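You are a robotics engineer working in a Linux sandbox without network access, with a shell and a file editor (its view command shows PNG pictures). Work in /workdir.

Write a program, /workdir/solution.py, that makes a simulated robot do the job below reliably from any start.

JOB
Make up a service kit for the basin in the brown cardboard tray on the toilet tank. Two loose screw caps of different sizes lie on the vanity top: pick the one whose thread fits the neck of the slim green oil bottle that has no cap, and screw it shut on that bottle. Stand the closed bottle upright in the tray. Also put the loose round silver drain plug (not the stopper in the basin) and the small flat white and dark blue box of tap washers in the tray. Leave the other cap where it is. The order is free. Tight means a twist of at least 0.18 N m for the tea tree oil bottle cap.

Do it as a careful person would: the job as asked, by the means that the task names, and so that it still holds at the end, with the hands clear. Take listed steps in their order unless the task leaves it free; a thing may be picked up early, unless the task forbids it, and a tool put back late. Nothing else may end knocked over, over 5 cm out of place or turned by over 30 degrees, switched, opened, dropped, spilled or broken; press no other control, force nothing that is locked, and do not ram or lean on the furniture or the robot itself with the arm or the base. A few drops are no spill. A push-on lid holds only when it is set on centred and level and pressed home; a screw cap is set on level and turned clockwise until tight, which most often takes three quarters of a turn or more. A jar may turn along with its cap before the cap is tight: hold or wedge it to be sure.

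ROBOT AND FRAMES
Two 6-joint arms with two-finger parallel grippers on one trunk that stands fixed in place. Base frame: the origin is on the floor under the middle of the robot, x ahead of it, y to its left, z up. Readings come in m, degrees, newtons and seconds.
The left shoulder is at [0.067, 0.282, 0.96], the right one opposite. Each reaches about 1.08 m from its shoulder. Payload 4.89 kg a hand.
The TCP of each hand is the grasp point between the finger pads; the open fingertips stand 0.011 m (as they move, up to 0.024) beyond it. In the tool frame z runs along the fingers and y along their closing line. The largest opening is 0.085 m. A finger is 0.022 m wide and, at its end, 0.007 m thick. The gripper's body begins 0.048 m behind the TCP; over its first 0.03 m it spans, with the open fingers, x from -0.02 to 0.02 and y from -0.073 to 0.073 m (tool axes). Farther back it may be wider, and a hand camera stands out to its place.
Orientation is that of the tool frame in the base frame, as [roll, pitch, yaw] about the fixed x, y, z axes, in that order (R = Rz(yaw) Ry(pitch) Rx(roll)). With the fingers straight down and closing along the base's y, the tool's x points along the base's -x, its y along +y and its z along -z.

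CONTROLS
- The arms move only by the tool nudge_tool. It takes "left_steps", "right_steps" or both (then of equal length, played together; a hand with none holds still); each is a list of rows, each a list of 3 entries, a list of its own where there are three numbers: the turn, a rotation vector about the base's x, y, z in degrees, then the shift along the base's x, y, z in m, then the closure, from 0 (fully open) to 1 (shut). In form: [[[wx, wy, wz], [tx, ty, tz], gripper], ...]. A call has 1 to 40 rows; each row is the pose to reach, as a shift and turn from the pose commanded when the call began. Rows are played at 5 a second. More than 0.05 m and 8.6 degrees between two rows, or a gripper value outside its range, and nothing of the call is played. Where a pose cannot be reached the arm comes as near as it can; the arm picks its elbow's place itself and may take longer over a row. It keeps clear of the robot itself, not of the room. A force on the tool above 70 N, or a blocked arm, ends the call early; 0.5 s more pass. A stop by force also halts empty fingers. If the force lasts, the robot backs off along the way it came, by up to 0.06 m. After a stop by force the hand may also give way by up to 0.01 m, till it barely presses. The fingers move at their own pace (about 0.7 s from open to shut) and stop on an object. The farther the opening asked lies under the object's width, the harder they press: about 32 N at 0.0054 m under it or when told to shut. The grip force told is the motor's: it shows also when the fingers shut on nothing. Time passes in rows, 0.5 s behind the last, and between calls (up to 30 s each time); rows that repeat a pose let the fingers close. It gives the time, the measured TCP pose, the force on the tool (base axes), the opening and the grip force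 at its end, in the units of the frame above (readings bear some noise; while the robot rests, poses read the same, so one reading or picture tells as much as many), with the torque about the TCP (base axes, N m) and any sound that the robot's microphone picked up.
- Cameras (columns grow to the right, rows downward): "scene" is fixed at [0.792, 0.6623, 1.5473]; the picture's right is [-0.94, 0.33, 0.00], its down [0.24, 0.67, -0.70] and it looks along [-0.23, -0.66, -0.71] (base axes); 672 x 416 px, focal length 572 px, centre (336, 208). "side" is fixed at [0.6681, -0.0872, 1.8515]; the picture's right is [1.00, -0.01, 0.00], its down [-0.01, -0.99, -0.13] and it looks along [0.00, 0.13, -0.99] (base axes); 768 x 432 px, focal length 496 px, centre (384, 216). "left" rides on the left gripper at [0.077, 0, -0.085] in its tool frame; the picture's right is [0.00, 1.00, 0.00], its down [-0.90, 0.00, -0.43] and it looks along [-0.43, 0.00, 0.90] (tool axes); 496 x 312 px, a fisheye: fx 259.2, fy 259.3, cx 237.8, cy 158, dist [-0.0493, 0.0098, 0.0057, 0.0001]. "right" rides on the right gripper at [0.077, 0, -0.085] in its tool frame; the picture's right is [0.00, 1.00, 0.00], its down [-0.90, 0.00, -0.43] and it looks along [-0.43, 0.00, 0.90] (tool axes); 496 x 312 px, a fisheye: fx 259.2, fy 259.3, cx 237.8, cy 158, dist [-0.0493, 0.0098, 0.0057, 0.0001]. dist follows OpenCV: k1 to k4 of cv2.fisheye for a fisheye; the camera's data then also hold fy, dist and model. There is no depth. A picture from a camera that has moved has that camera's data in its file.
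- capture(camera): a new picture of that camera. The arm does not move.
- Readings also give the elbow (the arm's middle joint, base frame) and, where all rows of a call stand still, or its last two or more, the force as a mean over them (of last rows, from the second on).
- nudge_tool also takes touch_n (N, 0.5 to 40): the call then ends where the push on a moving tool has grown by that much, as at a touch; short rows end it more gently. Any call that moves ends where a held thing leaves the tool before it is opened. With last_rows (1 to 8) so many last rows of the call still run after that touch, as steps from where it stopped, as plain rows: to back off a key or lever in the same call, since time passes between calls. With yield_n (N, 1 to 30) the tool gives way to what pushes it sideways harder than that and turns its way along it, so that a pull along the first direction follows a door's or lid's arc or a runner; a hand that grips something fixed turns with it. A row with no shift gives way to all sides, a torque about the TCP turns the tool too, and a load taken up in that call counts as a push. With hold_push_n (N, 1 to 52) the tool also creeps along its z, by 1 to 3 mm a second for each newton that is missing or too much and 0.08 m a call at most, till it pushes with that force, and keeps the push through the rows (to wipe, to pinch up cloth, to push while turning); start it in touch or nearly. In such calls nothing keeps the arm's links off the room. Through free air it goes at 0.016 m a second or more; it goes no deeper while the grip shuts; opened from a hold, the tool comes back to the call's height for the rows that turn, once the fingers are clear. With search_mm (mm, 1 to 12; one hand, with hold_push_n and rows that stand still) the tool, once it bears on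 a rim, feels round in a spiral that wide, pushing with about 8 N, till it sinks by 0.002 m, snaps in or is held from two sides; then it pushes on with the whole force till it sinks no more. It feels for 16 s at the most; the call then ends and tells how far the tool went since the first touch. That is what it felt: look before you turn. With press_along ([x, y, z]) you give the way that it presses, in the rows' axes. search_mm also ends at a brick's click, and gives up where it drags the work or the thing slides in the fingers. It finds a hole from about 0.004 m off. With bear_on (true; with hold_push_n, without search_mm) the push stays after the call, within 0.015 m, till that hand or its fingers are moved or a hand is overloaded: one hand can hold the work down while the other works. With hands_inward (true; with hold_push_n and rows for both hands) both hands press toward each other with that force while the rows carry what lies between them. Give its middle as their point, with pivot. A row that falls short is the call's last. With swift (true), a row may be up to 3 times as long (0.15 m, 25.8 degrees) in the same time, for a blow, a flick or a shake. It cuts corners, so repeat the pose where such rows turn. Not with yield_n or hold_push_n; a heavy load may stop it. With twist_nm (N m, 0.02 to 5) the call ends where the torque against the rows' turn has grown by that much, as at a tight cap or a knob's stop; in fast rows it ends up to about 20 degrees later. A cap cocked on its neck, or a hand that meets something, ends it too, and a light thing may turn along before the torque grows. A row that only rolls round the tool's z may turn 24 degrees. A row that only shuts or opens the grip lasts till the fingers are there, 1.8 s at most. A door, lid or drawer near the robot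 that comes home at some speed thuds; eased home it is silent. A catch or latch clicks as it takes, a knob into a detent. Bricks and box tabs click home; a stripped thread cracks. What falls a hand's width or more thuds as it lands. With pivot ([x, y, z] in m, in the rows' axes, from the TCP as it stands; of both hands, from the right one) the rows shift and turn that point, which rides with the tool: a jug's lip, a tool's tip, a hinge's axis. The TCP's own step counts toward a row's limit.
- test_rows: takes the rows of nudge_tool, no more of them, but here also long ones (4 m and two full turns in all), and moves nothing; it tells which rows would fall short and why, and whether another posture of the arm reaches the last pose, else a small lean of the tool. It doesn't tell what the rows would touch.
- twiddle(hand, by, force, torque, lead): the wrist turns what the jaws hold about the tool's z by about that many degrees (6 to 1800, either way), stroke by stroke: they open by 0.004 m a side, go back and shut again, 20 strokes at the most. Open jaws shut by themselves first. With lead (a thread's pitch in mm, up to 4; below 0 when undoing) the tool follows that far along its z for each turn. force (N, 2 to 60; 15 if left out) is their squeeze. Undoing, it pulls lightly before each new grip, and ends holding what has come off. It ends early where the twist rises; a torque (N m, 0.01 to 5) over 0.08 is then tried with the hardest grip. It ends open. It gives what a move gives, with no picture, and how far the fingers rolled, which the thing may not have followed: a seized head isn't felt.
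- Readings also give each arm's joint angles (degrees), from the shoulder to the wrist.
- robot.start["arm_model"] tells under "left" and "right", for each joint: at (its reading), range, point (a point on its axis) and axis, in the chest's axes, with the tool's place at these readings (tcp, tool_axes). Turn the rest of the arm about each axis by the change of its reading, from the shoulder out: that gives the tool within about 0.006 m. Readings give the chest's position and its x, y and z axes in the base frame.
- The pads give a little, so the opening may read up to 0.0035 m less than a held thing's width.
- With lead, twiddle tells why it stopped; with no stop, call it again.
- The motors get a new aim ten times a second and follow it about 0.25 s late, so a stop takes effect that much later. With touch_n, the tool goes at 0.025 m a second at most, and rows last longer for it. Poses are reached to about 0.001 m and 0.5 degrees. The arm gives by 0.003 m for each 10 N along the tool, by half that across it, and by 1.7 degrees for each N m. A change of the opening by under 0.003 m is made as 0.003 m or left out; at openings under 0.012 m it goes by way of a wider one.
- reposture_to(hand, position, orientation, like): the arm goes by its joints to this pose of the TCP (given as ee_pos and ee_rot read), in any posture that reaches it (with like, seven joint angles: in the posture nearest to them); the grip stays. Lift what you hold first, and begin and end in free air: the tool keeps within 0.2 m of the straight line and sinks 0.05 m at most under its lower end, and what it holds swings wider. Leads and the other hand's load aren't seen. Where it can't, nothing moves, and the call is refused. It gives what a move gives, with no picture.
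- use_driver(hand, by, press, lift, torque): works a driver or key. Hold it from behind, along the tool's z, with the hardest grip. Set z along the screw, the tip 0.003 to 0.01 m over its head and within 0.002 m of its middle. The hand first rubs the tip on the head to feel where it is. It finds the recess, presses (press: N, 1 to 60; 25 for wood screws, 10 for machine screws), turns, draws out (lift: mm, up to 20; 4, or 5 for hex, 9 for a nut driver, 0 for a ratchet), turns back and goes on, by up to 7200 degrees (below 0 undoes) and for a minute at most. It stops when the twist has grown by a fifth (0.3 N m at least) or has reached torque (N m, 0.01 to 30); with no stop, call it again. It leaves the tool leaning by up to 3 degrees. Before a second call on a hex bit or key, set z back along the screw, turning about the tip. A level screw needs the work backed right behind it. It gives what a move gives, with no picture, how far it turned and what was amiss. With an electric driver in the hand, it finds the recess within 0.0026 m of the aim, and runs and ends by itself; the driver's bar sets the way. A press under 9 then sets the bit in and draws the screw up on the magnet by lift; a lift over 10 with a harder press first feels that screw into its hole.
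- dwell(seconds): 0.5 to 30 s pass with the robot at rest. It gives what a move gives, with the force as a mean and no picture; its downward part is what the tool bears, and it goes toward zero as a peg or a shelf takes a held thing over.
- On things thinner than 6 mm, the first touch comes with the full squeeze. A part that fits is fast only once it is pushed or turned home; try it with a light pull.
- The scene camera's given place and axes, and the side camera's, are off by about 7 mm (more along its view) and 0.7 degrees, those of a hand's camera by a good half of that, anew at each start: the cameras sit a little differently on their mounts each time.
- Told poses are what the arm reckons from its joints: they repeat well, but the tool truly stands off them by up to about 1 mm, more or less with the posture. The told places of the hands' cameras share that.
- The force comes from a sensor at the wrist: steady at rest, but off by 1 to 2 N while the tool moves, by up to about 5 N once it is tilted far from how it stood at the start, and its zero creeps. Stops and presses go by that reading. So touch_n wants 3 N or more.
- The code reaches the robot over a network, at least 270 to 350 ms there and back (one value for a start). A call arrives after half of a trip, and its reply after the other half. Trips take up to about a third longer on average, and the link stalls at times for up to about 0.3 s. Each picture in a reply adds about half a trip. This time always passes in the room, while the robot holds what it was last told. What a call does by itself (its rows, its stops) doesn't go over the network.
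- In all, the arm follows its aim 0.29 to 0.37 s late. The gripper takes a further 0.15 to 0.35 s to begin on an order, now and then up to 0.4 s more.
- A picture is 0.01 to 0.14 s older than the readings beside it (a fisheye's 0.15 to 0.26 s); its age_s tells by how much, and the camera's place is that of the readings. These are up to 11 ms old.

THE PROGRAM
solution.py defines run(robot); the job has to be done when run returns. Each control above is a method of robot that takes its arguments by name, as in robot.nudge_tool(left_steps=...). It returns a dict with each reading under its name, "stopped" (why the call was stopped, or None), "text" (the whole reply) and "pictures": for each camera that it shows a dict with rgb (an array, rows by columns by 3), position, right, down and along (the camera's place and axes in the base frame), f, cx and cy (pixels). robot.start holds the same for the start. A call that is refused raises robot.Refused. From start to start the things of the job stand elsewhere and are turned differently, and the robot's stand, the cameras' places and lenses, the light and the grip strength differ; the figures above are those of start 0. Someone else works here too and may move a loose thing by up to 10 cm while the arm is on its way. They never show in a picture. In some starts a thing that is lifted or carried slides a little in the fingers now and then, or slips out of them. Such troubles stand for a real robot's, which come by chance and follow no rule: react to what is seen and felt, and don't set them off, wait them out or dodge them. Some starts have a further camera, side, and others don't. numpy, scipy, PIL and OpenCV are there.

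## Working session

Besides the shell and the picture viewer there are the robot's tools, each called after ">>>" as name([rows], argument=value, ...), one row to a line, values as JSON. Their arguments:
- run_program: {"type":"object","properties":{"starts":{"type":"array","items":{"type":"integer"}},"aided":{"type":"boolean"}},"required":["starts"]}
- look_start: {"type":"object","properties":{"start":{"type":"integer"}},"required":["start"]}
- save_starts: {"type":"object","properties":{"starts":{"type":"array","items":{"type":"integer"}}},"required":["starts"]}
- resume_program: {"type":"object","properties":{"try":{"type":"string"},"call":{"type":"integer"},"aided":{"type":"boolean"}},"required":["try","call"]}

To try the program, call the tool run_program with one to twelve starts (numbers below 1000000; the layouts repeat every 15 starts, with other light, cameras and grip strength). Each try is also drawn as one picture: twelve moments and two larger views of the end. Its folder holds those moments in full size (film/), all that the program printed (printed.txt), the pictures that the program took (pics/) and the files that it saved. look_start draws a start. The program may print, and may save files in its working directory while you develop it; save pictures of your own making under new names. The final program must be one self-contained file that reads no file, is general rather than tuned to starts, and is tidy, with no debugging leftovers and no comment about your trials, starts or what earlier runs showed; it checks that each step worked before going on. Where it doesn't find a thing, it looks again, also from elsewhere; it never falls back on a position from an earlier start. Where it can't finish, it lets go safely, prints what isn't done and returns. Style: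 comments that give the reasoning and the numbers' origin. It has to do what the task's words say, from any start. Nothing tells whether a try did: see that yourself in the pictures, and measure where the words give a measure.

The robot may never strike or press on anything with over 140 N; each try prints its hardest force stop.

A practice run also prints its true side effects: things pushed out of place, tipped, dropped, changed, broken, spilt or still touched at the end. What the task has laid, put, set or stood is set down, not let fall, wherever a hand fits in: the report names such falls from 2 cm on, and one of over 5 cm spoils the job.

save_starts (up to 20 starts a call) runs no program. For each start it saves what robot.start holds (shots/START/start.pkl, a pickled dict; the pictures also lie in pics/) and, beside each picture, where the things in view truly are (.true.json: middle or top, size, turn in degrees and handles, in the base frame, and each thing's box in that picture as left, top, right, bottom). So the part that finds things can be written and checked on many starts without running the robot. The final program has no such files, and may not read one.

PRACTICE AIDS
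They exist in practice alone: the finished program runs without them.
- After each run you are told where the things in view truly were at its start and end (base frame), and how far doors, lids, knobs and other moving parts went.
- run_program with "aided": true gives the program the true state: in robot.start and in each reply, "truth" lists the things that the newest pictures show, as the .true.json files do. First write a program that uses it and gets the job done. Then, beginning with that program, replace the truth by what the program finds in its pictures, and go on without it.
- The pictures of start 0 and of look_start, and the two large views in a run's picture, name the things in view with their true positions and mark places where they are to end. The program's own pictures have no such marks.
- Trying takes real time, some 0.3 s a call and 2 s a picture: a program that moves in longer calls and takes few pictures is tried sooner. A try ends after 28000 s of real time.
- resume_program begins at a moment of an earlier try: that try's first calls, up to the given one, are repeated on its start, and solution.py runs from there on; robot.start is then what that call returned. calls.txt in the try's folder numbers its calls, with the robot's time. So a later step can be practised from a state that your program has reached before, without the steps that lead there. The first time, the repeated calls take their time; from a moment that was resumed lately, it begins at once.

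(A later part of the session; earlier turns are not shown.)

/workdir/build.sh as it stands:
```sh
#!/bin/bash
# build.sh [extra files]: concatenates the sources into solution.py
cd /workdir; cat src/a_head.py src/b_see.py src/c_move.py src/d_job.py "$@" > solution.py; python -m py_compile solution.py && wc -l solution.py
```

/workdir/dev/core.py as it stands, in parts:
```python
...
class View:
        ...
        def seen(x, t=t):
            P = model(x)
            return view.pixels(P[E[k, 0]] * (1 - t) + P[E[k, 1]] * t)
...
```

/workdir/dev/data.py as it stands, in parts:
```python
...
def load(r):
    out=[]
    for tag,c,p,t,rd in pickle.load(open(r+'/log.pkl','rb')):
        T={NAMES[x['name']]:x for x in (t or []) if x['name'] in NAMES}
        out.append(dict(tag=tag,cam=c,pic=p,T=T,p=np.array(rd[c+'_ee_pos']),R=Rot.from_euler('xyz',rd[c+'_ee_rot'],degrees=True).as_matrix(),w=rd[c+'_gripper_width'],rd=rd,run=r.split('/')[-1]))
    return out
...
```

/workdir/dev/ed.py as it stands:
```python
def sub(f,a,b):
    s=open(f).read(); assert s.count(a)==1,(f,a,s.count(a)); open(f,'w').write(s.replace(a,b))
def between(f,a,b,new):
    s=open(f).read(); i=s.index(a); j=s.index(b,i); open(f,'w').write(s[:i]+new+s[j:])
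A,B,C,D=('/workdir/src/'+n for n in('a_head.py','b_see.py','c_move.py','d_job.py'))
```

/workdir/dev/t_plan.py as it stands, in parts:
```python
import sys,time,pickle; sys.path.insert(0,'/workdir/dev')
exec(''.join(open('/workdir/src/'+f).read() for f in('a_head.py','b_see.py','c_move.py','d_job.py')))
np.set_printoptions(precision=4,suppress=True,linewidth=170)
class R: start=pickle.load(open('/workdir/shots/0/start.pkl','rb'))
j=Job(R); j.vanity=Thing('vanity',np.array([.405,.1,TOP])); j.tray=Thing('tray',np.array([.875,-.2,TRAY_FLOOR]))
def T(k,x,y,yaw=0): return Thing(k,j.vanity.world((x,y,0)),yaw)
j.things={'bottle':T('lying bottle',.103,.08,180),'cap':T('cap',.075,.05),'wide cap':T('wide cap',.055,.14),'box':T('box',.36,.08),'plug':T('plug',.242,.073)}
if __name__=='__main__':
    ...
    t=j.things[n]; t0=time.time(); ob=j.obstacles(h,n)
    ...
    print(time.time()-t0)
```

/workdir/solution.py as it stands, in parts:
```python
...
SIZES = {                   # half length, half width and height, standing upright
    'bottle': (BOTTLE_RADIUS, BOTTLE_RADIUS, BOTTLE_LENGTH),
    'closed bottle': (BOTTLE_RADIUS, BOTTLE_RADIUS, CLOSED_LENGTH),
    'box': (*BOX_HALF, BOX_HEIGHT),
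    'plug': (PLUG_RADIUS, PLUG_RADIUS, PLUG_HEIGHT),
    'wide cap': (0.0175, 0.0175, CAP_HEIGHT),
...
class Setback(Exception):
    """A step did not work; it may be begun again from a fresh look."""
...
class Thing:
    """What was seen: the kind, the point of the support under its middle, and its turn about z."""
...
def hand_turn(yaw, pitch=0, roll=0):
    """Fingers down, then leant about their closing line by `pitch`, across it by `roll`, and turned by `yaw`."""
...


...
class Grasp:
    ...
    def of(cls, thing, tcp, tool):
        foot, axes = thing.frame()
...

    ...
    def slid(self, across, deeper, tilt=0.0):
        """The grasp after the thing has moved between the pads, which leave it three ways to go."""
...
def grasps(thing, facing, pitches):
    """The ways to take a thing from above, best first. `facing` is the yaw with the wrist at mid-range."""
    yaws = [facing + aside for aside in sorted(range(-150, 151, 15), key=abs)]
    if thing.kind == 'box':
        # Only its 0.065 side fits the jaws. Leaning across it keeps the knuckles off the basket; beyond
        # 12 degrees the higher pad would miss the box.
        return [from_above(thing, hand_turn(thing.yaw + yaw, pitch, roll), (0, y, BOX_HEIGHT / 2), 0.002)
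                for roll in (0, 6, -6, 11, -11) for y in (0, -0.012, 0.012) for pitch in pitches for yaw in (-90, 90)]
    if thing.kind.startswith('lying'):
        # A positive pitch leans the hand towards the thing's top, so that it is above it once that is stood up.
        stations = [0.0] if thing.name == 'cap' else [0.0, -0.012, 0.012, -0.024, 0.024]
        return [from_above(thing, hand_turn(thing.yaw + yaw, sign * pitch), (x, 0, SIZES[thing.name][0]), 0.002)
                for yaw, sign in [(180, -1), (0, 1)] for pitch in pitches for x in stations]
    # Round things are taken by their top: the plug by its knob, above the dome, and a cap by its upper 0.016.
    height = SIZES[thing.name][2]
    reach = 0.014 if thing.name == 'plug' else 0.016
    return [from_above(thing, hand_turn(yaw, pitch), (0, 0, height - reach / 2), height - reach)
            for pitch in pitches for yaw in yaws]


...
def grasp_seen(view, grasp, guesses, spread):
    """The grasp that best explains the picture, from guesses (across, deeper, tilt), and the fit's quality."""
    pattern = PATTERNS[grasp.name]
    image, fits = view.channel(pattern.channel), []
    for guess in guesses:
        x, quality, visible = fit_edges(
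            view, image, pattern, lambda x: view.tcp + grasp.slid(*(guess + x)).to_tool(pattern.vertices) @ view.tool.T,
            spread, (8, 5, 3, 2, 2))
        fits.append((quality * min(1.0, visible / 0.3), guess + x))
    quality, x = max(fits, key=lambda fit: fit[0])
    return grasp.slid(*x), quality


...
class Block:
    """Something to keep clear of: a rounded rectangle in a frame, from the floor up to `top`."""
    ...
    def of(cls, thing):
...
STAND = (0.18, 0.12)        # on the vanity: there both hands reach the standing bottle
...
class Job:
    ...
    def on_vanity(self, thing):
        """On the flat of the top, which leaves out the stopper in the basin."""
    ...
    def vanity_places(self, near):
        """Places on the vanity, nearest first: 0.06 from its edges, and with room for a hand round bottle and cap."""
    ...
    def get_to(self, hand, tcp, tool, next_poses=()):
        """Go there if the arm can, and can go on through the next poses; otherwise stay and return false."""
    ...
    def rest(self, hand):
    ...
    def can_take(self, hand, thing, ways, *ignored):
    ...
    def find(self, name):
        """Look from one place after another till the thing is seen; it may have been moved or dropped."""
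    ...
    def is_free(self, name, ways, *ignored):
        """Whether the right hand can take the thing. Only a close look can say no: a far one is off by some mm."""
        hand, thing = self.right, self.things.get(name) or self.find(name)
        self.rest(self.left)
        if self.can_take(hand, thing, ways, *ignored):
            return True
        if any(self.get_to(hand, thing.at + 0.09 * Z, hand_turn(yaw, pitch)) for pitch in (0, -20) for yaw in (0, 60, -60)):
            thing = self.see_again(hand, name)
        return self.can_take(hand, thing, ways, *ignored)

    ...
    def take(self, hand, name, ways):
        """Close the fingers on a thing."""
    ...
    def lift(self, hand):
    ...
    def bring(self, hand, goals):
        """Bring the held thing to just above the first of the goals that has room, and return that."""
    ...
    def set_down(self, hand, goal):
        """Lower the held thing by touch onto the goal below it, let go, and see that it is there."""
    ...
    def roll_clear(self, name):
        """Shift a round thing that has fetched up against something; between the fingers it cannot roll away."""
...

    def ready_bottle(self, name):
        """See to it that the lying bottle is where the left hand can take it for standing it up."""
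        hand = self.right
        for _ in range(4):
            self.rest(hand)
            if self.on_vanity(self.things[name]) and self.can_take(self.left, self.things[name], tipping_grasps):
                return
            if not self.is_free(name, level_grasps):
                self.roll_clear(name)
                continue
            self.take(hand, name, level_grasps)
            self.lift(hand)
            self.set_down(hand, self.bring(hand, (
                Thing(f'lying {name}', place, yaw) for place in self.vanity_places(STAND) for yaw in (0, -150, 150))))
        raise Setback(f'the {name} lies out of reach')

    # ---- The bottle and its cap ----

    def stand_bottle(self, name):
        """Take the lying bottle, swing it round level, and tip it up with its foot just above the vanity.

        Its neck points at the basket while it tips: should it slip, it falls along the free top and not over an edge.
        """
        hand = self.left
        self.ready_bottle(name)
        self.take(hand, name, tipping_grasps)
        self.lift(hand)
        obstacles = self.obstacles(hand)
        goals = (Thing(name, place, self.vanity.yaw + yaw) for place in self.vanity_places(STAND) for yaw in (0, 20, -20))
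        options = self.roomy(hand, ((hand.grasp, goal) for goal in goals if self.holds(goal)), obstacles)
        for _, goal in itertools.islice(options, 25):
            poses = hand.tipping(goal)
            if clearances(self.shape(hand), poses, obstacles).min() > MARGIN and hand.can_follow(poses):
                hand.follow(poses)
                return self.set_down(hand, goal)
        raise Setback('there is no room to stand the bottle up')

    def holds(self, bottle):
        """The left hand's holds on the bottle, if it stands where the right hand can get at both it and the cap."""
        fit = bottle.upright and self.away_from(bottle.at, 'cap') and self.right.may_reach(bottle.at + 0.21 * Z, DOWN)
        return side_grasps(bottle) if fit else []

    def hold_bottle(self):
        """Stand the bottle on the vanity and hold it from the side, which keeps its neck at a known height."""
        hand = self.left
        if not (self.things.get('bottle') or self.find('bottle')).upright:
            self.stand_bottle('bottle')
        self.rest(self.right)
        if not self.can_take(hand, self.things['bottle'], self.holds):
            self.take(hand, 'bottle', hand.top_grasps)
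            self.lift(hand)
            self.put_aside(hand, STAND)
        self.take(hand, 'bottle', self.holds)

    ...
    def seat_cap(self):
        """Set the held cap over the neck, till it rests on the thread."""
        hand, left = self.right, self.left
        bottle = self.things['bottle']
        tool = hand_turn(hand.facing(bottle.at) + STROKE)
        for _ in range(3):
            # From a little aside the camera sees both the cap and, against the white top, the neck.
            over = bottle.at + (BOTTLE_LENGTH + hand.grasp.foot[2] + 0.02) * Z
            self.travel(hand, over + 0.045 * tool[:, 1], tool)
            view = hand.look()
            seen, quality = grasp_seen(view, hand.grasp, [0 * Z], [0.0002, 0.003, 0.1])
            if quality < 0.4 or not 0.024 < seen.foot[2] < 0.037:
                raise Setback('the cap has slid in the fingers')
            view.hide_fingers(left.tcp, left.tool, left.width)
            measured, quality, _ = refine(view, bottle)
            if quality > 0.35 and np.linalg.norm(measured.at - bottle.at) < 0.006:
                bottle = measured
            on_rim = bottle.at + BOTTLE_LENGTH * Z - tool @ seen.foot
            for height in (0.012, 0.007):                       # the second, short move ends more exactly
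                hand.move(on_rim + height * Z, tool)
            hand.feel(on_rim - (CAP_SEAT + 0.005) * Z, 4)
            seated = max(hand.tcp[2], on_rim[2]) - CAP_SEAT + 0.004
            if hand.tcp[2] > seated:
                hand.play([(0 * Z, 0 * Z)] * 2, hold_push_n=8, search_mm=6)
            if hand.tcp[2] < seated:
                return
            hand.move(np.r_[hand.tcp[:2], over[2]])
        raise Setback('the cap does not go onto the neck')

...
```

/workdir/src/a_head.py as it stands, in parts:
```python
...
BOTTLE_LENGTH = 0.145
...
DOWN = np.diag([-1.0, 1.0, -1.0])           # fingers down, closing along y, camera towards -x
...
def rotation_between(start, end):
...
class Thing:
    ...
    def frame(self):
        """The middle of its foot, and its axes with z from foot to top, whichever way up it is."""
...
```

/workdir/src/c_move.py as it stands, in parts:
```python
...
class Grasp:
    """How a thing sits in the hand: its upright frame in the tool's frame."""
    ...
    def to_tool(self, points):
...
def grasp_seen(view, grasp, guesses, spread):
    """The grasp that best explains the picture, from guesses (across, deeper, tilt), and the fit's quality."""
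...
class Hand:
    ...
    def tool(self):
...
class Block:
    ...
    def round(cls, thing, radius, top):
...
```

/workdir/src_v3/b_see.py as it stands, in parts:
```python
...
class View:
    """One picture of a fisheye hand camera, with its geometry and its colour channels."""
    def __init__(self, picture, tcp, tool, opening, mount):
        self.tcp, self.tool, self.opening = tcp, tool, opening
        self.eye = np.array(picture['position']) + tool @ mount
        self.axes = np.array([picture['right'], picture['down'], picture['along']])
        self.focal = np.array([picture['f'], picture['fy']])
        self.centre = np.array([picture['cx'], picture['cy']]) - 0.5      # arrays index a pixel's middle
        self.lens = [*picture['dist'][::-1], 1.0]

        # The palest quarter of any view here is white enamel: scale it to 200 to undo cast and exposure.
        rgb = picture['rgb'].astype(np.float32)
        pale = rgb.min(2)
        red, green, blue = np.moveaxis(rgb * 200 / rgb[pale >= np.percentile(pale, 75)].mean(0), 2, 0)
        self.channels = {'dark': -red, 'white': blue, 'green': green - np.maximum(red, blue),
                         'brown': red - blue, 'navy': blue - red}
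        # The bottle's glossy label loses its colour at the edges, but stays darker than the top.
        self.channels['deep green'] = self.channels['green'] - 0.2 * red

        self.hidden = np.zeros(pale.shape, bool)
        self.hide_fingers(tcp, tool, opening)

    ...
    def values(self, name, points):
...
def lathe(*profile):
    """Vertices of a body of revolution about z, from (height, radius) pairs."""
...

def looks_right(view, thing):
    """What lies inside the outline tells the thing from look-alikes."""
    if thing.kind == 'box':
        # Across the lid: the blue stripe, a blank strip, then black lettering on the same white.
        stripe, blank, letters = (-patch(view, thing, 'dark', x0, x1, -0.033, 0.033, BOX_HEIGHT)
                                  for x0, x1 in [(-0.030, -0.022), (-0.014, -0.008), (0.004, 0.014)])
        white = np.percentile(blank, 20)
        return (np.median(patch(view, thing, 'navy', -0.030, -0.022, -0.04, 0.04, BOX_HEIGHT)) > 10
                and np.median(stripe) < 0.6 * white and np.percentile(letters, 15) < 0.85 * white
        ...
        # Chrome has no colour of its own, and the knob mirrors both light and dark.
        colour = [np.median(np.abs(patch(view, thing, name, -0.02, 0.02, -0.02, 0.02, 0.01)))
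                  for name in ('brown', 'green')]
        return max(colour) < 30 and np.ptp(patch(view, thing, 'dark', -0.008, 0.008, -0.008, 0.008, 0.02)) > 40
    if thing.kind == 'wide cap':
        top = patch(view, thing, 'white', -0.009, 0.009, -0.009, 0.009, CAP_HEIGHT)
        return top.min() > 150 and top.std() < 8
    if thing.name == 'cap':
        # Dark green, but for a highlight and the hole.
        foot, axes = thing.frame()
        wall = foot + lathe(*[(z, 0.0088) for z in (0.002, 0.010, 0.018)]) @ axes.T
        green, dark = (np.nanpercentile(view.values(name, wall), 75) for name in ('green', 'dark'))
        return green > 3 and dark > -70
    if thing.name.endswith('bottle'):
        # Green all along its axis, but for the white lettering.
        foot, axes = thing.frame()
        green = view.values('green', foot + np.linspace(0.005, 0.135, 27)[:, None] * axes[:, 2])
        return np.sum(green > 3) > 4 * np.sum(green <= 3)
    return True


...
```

View /workdir/dev/v.png

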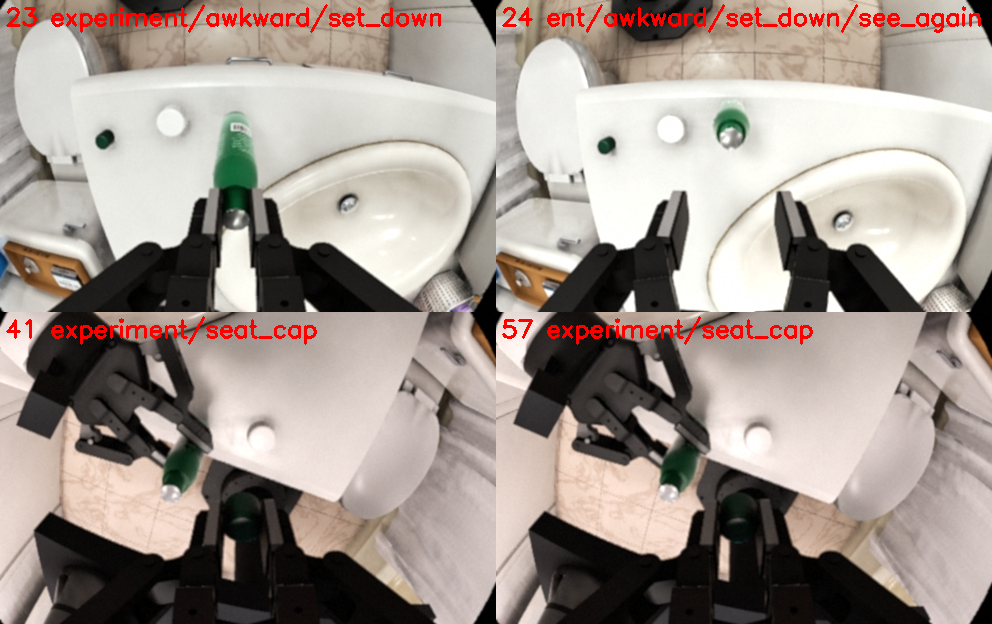

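```bash
cd /workdir/dev && python - <<'E'
from ed import *
sub(B,'''        # Dark green, but for a highlight and the hole.
        foot, axes = thing.frame()
        wall = foot + lathe(*[(z, 0.0088) for z in (0.002, 0.010, 0.018)]) @ axes.T
        green, dark = (np.nanpercentile(view.values(name, wall), 75) for name in ('green', 'dark'))
        return green > 3 and dark > -70
''','''        return shows_cap(view, *thing.frame())
''')
sub(B,'''def looks_right(view, thing):''','''def shows_cap(view, foot, axes):
    """The cap is dark green, but for a highlight and the hole."""
    wall = foot + lathe(*[(z, 0.0088) for z in (0.002, 0.010, 0.018)]) @ axes.T
    green, dark = (np.nanpercentile(view.values(name, wall), 75) for name in ('green', 'dark'))
    return green > 3 and dark > -70


def looks_right(view, thing):''')
E
cat > t_held.py <<'E'
exec(open('/workdir/dev/t_plan.py').read().split("if __name__")[0])
import glob,re
def views(run):
    L=pickle.load(open(run+'/log.pkl','rb')); m={}; cam=None; txt=open(run+'/out.txt').read().splitlines()
    for n,l in enumerate(txt):
        a=re.search(r'pic#(\d+) (\w+) ',l)
        if a: k,cam=int(a[1]),a[2]
        a=re.search(r'mount (\[.*\])',l)
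        if a: m[cam]=np.array(eval(a[1]))/1000
        if '  held ' in l:
            tag,c,p,t,r=L[k]
            yield l,View(p,np.array(r[c+'_ee_pos']),Rotation.from_euler('xyz',r[c+'_ee_rot'],degrees=True).as_matrix(),r[c+'_gripper_width'],m[c])
if __name__=='__main__':
  for run in sorted(glob.glob('/workdir/runs/02[1-8]*')):
    for l,v in views(run):
        if 'held cap' in l:
            g=Grasp('cap',np.array([0,0,.028]),DOWN)
            s,q=grasp_seen(v,g,[0*Z],[0.0002,0.003,0.1])
            wall=v.tcp+s.to_tool(lathe(*[(z,0.0088) for z in (0.002,0.010,0.018)]))@v.tool.T
            print(run[-12:],f'q{q:.2f} z{s.foot[2]:.4f}',[round(np.nanpercentile(v.values(n,wall),75),1) for n in('green','dark')],l.split('true')[1],v.opening)
E
python t_held.py | sed 's/np.float32//g; s/np.float64//g'
```

```text
Traceback (most recent call last):
  File "/workdir/dev/t_held.py", line 15, in <module>
    for l,v in views(run):
               ~~~~~^^^^^
  File "/workdir/dev/t_held.py", line 12, in views
    yield l,View(p,np.array(r[c+'_ee_pos']),Rotation.from_euler('xyz',r[c+'_ee_rot'],degrees=True).as_matrix(),r[c+'_gripper_width'],m[c])
                                                                                                                                     ~^^^
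KeyError: 'left'
```

```bash
cd /workdir/dev && sed -i "s/r\[c+'_gripper_width'\],m\[c\])/r[c+'_gripper_width'],m.get(c,0*Z))/" t_held.py && python t_held.py | sed 's/np.float32//g; s/np.float64//g; s/, /,/g'
```

```text
/021_start10 q0.24 z0.0220 [(6.5),(-4.9)]  mid[1.0,0.1,18.5] tilt0 0.0198
s/021_start2 q0.11 z0.0229 [(3.1),(-5.1)]  mid[1.0,0.2,18.3] tilt1 0.02
s/022_start3 q0.68 z0.0293 [(3.0),(-2.1)]  mid[1.1,-0.6,17.9] tilt0 0.0196
/023_start12 q0.53 z0.0265 [(3.7),(-2.5)]  mid[0.3,-0.2,17.5] tilt0 0.0196
/023_start13 q1.00 z0.0282 [(4.4),(-3.5)]  mid[0.8,-0.4,18.5] tilt0 0.0195
s/023_start4 q1.00 z0.0298 [(2.8),(-3.5)]  mid[1.3,0.5,17.9] tilt0 0.0196
s/023_start7 q1.00 z0.0277 [(3.2),(-3.2)]  mid[0.2,1.3,18.3] tilt1 0.0199
024_start100 q1.00 z0.0276 [(2.6),(-3.5)]  mid[-0.3,1.3,18.1] tilt0 0.0204
024_start102 q0.82 z0.0279 [(3.8),(-3.4)]  mid[1.4,0.1,17.7] tilt1 0.0204
024_start103 q1.00 z0.0290 [(4.4),(-4.3)]  mid[1.7,0.7,17.9] tilt0 0.0198
024_start104 q0.91 z0.0285 [(4.3),(-3.1)]  mid[0.9,0.1,17.6] tilt0 0.0195
024_start105 q1.00 z0.0297 [(4.0),(-3.3)]  mid[1.1,-0.8,18.1] tilt0 0.02
024_start106 q0.81 z0.0278 [(4.1),(-2.8)]  mid[0.2,0.2,18.6] tilt0 0.0199
024_start107 q0.57 z0.0278 [(4.9),(-3.9)]  mid[0.7,-0.4,18.3] tilt1 0.0199
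024_start108 q1.00 z0.0263 [(4.8),(-5.6)]  mid[0.0,0.2,17.5] tilt0 0.0196
024_start109 q0.67 z0.0268 [(3.8),(-3.1)]  mid[-0.4,0.4,17.9] tilt0 0.0197
024_start110 q0.64 z0.0266 [(4.5),(-2.3)]  mid[1.0,0.4,17.4] tilt0 0.02
024_start111 q0.95 z0.0274 [(2.1),(-2.8)]  mid[0.5,0.8,18.3] tilt1 0.0195
027_start101 q0.14 z0.0210 [(-0.2),(-2.5)]  mid[-0.1,-0.2,-26.3] tilt2 0.0177
027_start101 q1.00 z0.0261 [(4.1),(-3.0)]  mid[0.6,-0.9,17.3] tilt1 0.0195
s/028_start0 q0.36 z0.0278 [(5.0),(-3.5)]  mid[1.0,0.1,18.3] tilt0 0.0198
s/028_start0 q0.38 z0.0288 [(4.6),(-3.2)]  mid[1.7,0.2,17.7] tilt0 0.0205
s/028_start0 q0.35 z0.0286 [(5.0),(-4.0)]  mid[1.1,0.7,18.0] tilt1 0.0198
s/028_start0 q0.40 z0.0294 [(4.5),(-3.3)]  mid[1.6,0.4,18.0] tilt0 0.0198
s/028_start0 q0.47 z0.0288 [(4.7),(-3.2)]  mid[1.9,0.1,17.7] tilt1 0.0195
s/028_start1 q0.76 z0.0269 [(4.3),(-3.2)]  mid[1.1,0.2,18.0] tilt1 0.02
s/028_start1 q0.76 z0.0281 [(3.9),(-3.3)]  mid[1.5,-0.3,18.6] tilt0 0.0209
s/028_start2 q0.59 z0.0284 [(2.3),(-2.5)]  mid[1.2,0.4,17.3] tilt1 0.0196
s/028_start2 q0.62 z0.0282 [(2.9),(-2.3)]  mid[1.1,-0.3,18.3] tilt1 0.0208
```

```bash
cd /workdir/dev && cp ../src_v3/b_see.py ../src/b_see.py && cat > t_held2.py <<'E'
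exec(open('/workdir/dev/t_held.py').read().split("if __name__=='__main__':\n  for run")[0])
for run in sorted(glob.glob('/workdir/runs/02[3-8]*')):
    for l,v in views(run):
        if 'held cap' in l: continue
        name='closed bottle' if 'closed' in l else 'bottle'
        mid=np.array(eval(re.search(r'was(\[.*?\])',l)[1]))/1000
        g=Grasp(name,mid-BOTTLE_LENGTH/2*v.tool.T[:,2],v.tool.T); down=-g.axes[:,2]
        out=[]
        for tilt in (0,8,-8):
            s,q=grasp_seen(v,g,[np.array([s*down[0],s*down[2],tilt]) for s in ((0,.012,.024) if g.by_body else (0,.008))],[.004,.004,3])
            out.append(f"{rotation_between(g.axes,s.axes)[1]:5.1f} q{q:.2f}")
        print(run[-8:],name[0],int(g.by_body),' | '.join(out),l.split('] ')[-1])
E
python t_held2.py
```

```text
_start12 b 1   0.4 q0.87 |   2.1 q0.89 |  -1.1 q0.88 tilt1
_start12 c 0   1.4 q0.55 |   1.8 q0.54 |   1.3 q0.53 tilt0
_start13 b 1  -0.0 q0.99 |   1.6 q0.99 |  -1.9 q0.91 tilt0
_start13 c 0  -0.4 q0.74 |  -0.2 q0.73 |  -0.7 q0.73 tilt0
3_start4 b 1  -0.0 q1.00 |   1.0 q1.00 |  -1.3 q1.00 tilt0
3_start4 c 0  -0.3 q0.71 |  -0.1 q0.72 |  -0.7 q0.74 tilt1
3_start7 b 1   0.7 q0.98 |   1.8 q0.99 |  -0.5 q0.97 tilt1
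3_start7 c 0  -0.0 q0.65 |   0.2 q0.66 |  -2.1 q0.62 tilt0
start100 b 1  -0.2 q0.99 |   1.5 q0.99 |  -1.3 q0.96 tilt0
start100 c 0   0.2 q0.72 |   0.3 q0.72 |   0.2 q0.73 tilt1
start102 b 1   1.8 q0.84 |   3.1 q0.82 |  -2.9 q0.71 tilt0
start102 c 0   0.4 q0.57 |   0.8 q0.56 |   0.2 q0.55 tilt0
start103 b 1   3.2 q0.95 |   4.4 q0.95 |   0.2 q0.85 tilt3
start103 c 0  -0.5 q0.74 |  -0.4 q0.74 |  -0.4 q0.74 tilt0
start104 b 1   2.2 q0.80 |   3.6 q0.80 |  -2.5 q0.82 tilt0
start104 c 0  -0.1 q0.71 |   0.1 q0.70 |  -0.3 q0.72 tilt0
start105 b 1  -0.0 q0.99 |   0.9 q0.99 |  -0.6 q0.99 tilt0
start105 c 0  -0.9 q0.69 |  -0.5 q0.69 |  -1.2 q0.69 tilt0
start106 b 1  -0.0 q0.99 |   0.9 q0.98 |  -1.2 q0.99 tilt0
start106 c 0   1.2 q0.55 |   1.7 q0.52 |   1.1 q0.55 tilt0
start107 b 1  -0.6 q0.89 |   1.1 q0.94 |  -1.7 q0.82 tilt1
start107 c 0  -0.9 q0.60 |  -0.1 q0.62 |  -7.4 q0.41 tilt0
start108 b 1   0.0 q0.91 |   1.0 q0.92 |  -1.0 q0.91 tilt1
start108 c 0   0.4 q0.73 |   0.5 q0.72 |   0.2 q0.72 tilt0
start109 b 1  -0.1 q0.98 |   0.9 q0.98 |  -1.1 q0.98 tilt0
start109 c 0  -0.7 q0.69 |   0.0 q0.70 |  -1.4 q0.68 tilt0
start110 b 1  -0.1 q0.98 |   0.7 q0.98 |  -1.1 q0.98 tilt0
start110 c 0   0.5 q0.75 |   0.6 q0.74 |   0.5 q0.75 tilt0
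start111 b 1   0.8 q0.78 |   4.0 q0.80 |  -2.6 q0.66 tilt1
start111 c 0  -0.3 q0.73 |  -0.2 q0.73 |  -0.6 q0.73 tilt0
start101 b 1  -1.6 q0.92 |   2.9 q0.85 |  -4.5 q0.98 tilt0
start101 c 0  -0.8 q0.71 |  -0.9 q0.69 |  -1.1 q0.69 tilt1
8_start0 b 1   0.0 q0.94 |   2.4 q0.92 |  -0.5 q0.93 tilt0
8_start0 b 0   0.9 q0.69 |   1.2 q0.69 |  -8.2 q0.67 tilt1
8_start0 c 1   0.8 q0.75 |   4.6 q0.87 |  -5.5 q0.60 tilt2
8_start0 c 0  -0.6 q0.73 |  -0.4 q0.73 |  -0.4 q0.73 tilt0
8_start1 b 1  -3.3 q0.67 |  -2.6 q0.69 |  -4.4 q0.65 tilt0
8_start1 b 0   0.5 q0.74 |   0.6 q0.74 |  -8.8 q0.61 tilt0
8_start1 b 0   1.3 q0.80 |   1.5 q0.79 |  -8.5 q0.49 tilt1
8_start1 c 1  -0.3 q0.70 |  -1.3 q0.43 |  -2.4 q0.82 tilt1
8_start1 c 0  -0.4 q0.68 |  -0.0 q0.68 |  -0.6 q0.68 tilt1
8_start1 c 1  -4.7 q0.74 |  -0.0 q0.65 |  -6.3 q0.71 tilt1
8_start1 c 0   0.7 q0.73 |   0.6 q0.73 |  -0.9 q0.72 tilt0
8_start2 b 1  -0.3 q0.87 |   1.7 q0.89 |  -1.8 q0.86 tilt0
8_start2 b 0   0.9 q0.67 |   0.5 q0.62 |  -3.0 q0.64 tilt1
8_start2 b 0   0.6 q0.76 |   0.7 q0.75 |  -2.9 q0.65 tilt0
8_start2 c 1   3.6 q0.65 |   5.3 q0.66 |  -6.9 q0.65 tilt1
8_start2 c 0   0.1 q0.65 |  -0.1 q0.65 |   1.7 q0.68 tilt1
```

```bash
cd /workdir/dev && python - <<'E'
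from ed import *
sub(C,'''    quality, x = max(fits, key=lambda fit: fit[0])
    return grasp.slid(*x), quality''','''    # A swing shows only faintly from behind, so a larger one has to fit clearly better.
    quality, x = max(fits, key=lambda fit: fit[0] - 0.02 * abs(fit[1][2]))
    return grasp.slid(*x), quality''')
sub(C,'''    # Round things are taken by their top: the plug by its knob, above the dome, and a cap by its upper 0.016.
    height = SIZES[thing.name][2]
    reach = 0.014 if thing.name == 'plug' else 0.016
''','''    # Round things are taken by their top: the plug above its dome, the neck above the shoulder, the cap by most of it.
    height = SIZES[thing.name][2]
    reach = {'plug': 0.014, 'bottle': 0.011}.get(thing.name, 0.016)
''')
sub(D,'''            if quality < 0.4 or not 0.024 < seen.foot[2] < 0.037:
''','''            # Before a dark background only a third of its outline shows; above the pads it lets them shut further.
            if quality < 0.25 or not 0.024 < seen.foot[2] < 0.037 or hand.width < 0.0185:
''')
sub(D,'''        if any(self.get_to(hand, thing.at + 0.09 * Z, hand_turn(yaw, pitch)) for pitch in (0, -20) for yaw in (0, 60, -60)):
''','''        above = np.r_[thing.at[:2], Block.of(thing).top + 0.065]
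        if any(self.get_to(hand, above, hand_turn(yaw, pitch)) for pitch in (0, -20) for yaw in (0, 60, -60)):
''')
between(D,"    def ready_bottle(self, name):","    # ---- The bottle and its cap ----","")
between(D,"    def stand_bottle(self, name):","        self.take(hand, name, tipping_grasps)",'''    def stand_bottle(self, name):
        """The left hand stands the bottle up; where it cannot get at it, the right one first shifts it."""
        hand = self.right
        for _ in range(4):
            bottle = self.things[name]
            if bottle.upright:
                return
            if self.on_vanity(bottle) and self.can_take(self.left, bottle, tipping_grasps):
                self.rest(hand)
                return self.tip_bottle(name)
            if self.is_free(name, level_grasps):
                self.take(hand, name, level_grasps)
                self.lift(hand)
                self.set_down(hand, self.bring(hand, (
                    Thing(f'lying {name}', place, yaw) for place in self.vanity_places(STAND) for yaw in (0, -150, 150))))
            elif not self.things[name].upright:
                self.roll_clear(name)
            self.rest(hand)
        raise Setback(f'the {name} lies out of reach')

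    def tip_bottle(self, name):
        """Take the lying bottle, swing it round level, and tip it up with its foot just above the vanity.

        Its neck points at the basket while it tips: should it slip, it falls along the free top and not over an edge.
        """
        hand = self.left
''')
sub(D,'''            bottle = self.things[name]
            if bottle.upright:
                return
            if self.on_vanity(bottle) and self.can_take(self.left, bottle, tipping_grasps):
                self.rest(hand)
                return self.tip_bottle(name)
''','''            bottle = self.things.get(name) or self.find(name)
            if bottle.upright:
                return
            self.rest(hand)
            if self.on_vanity(bottle) and self.can_take(self.left, bottle, tipping_grasps):
                return self.tip_bottle(name)
''')
sub(D,'''                self.roll_clear(name)
            self.rest(hand)
''','''                self.roll_clear(name)
''')
sub(D,'''        if not (self.things.get('bottle') or self.find('bottle')).upright:
            self.stand_bottle('bottle')
''','''        self.stand_bottle('bottle')
''')
E
cd .. && ./build.sh dev/tail.py && python -m pyflakes solution.py 2>&1 | head
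```

```text
1562 solution.py
python3.13: No module named pyflakes
```

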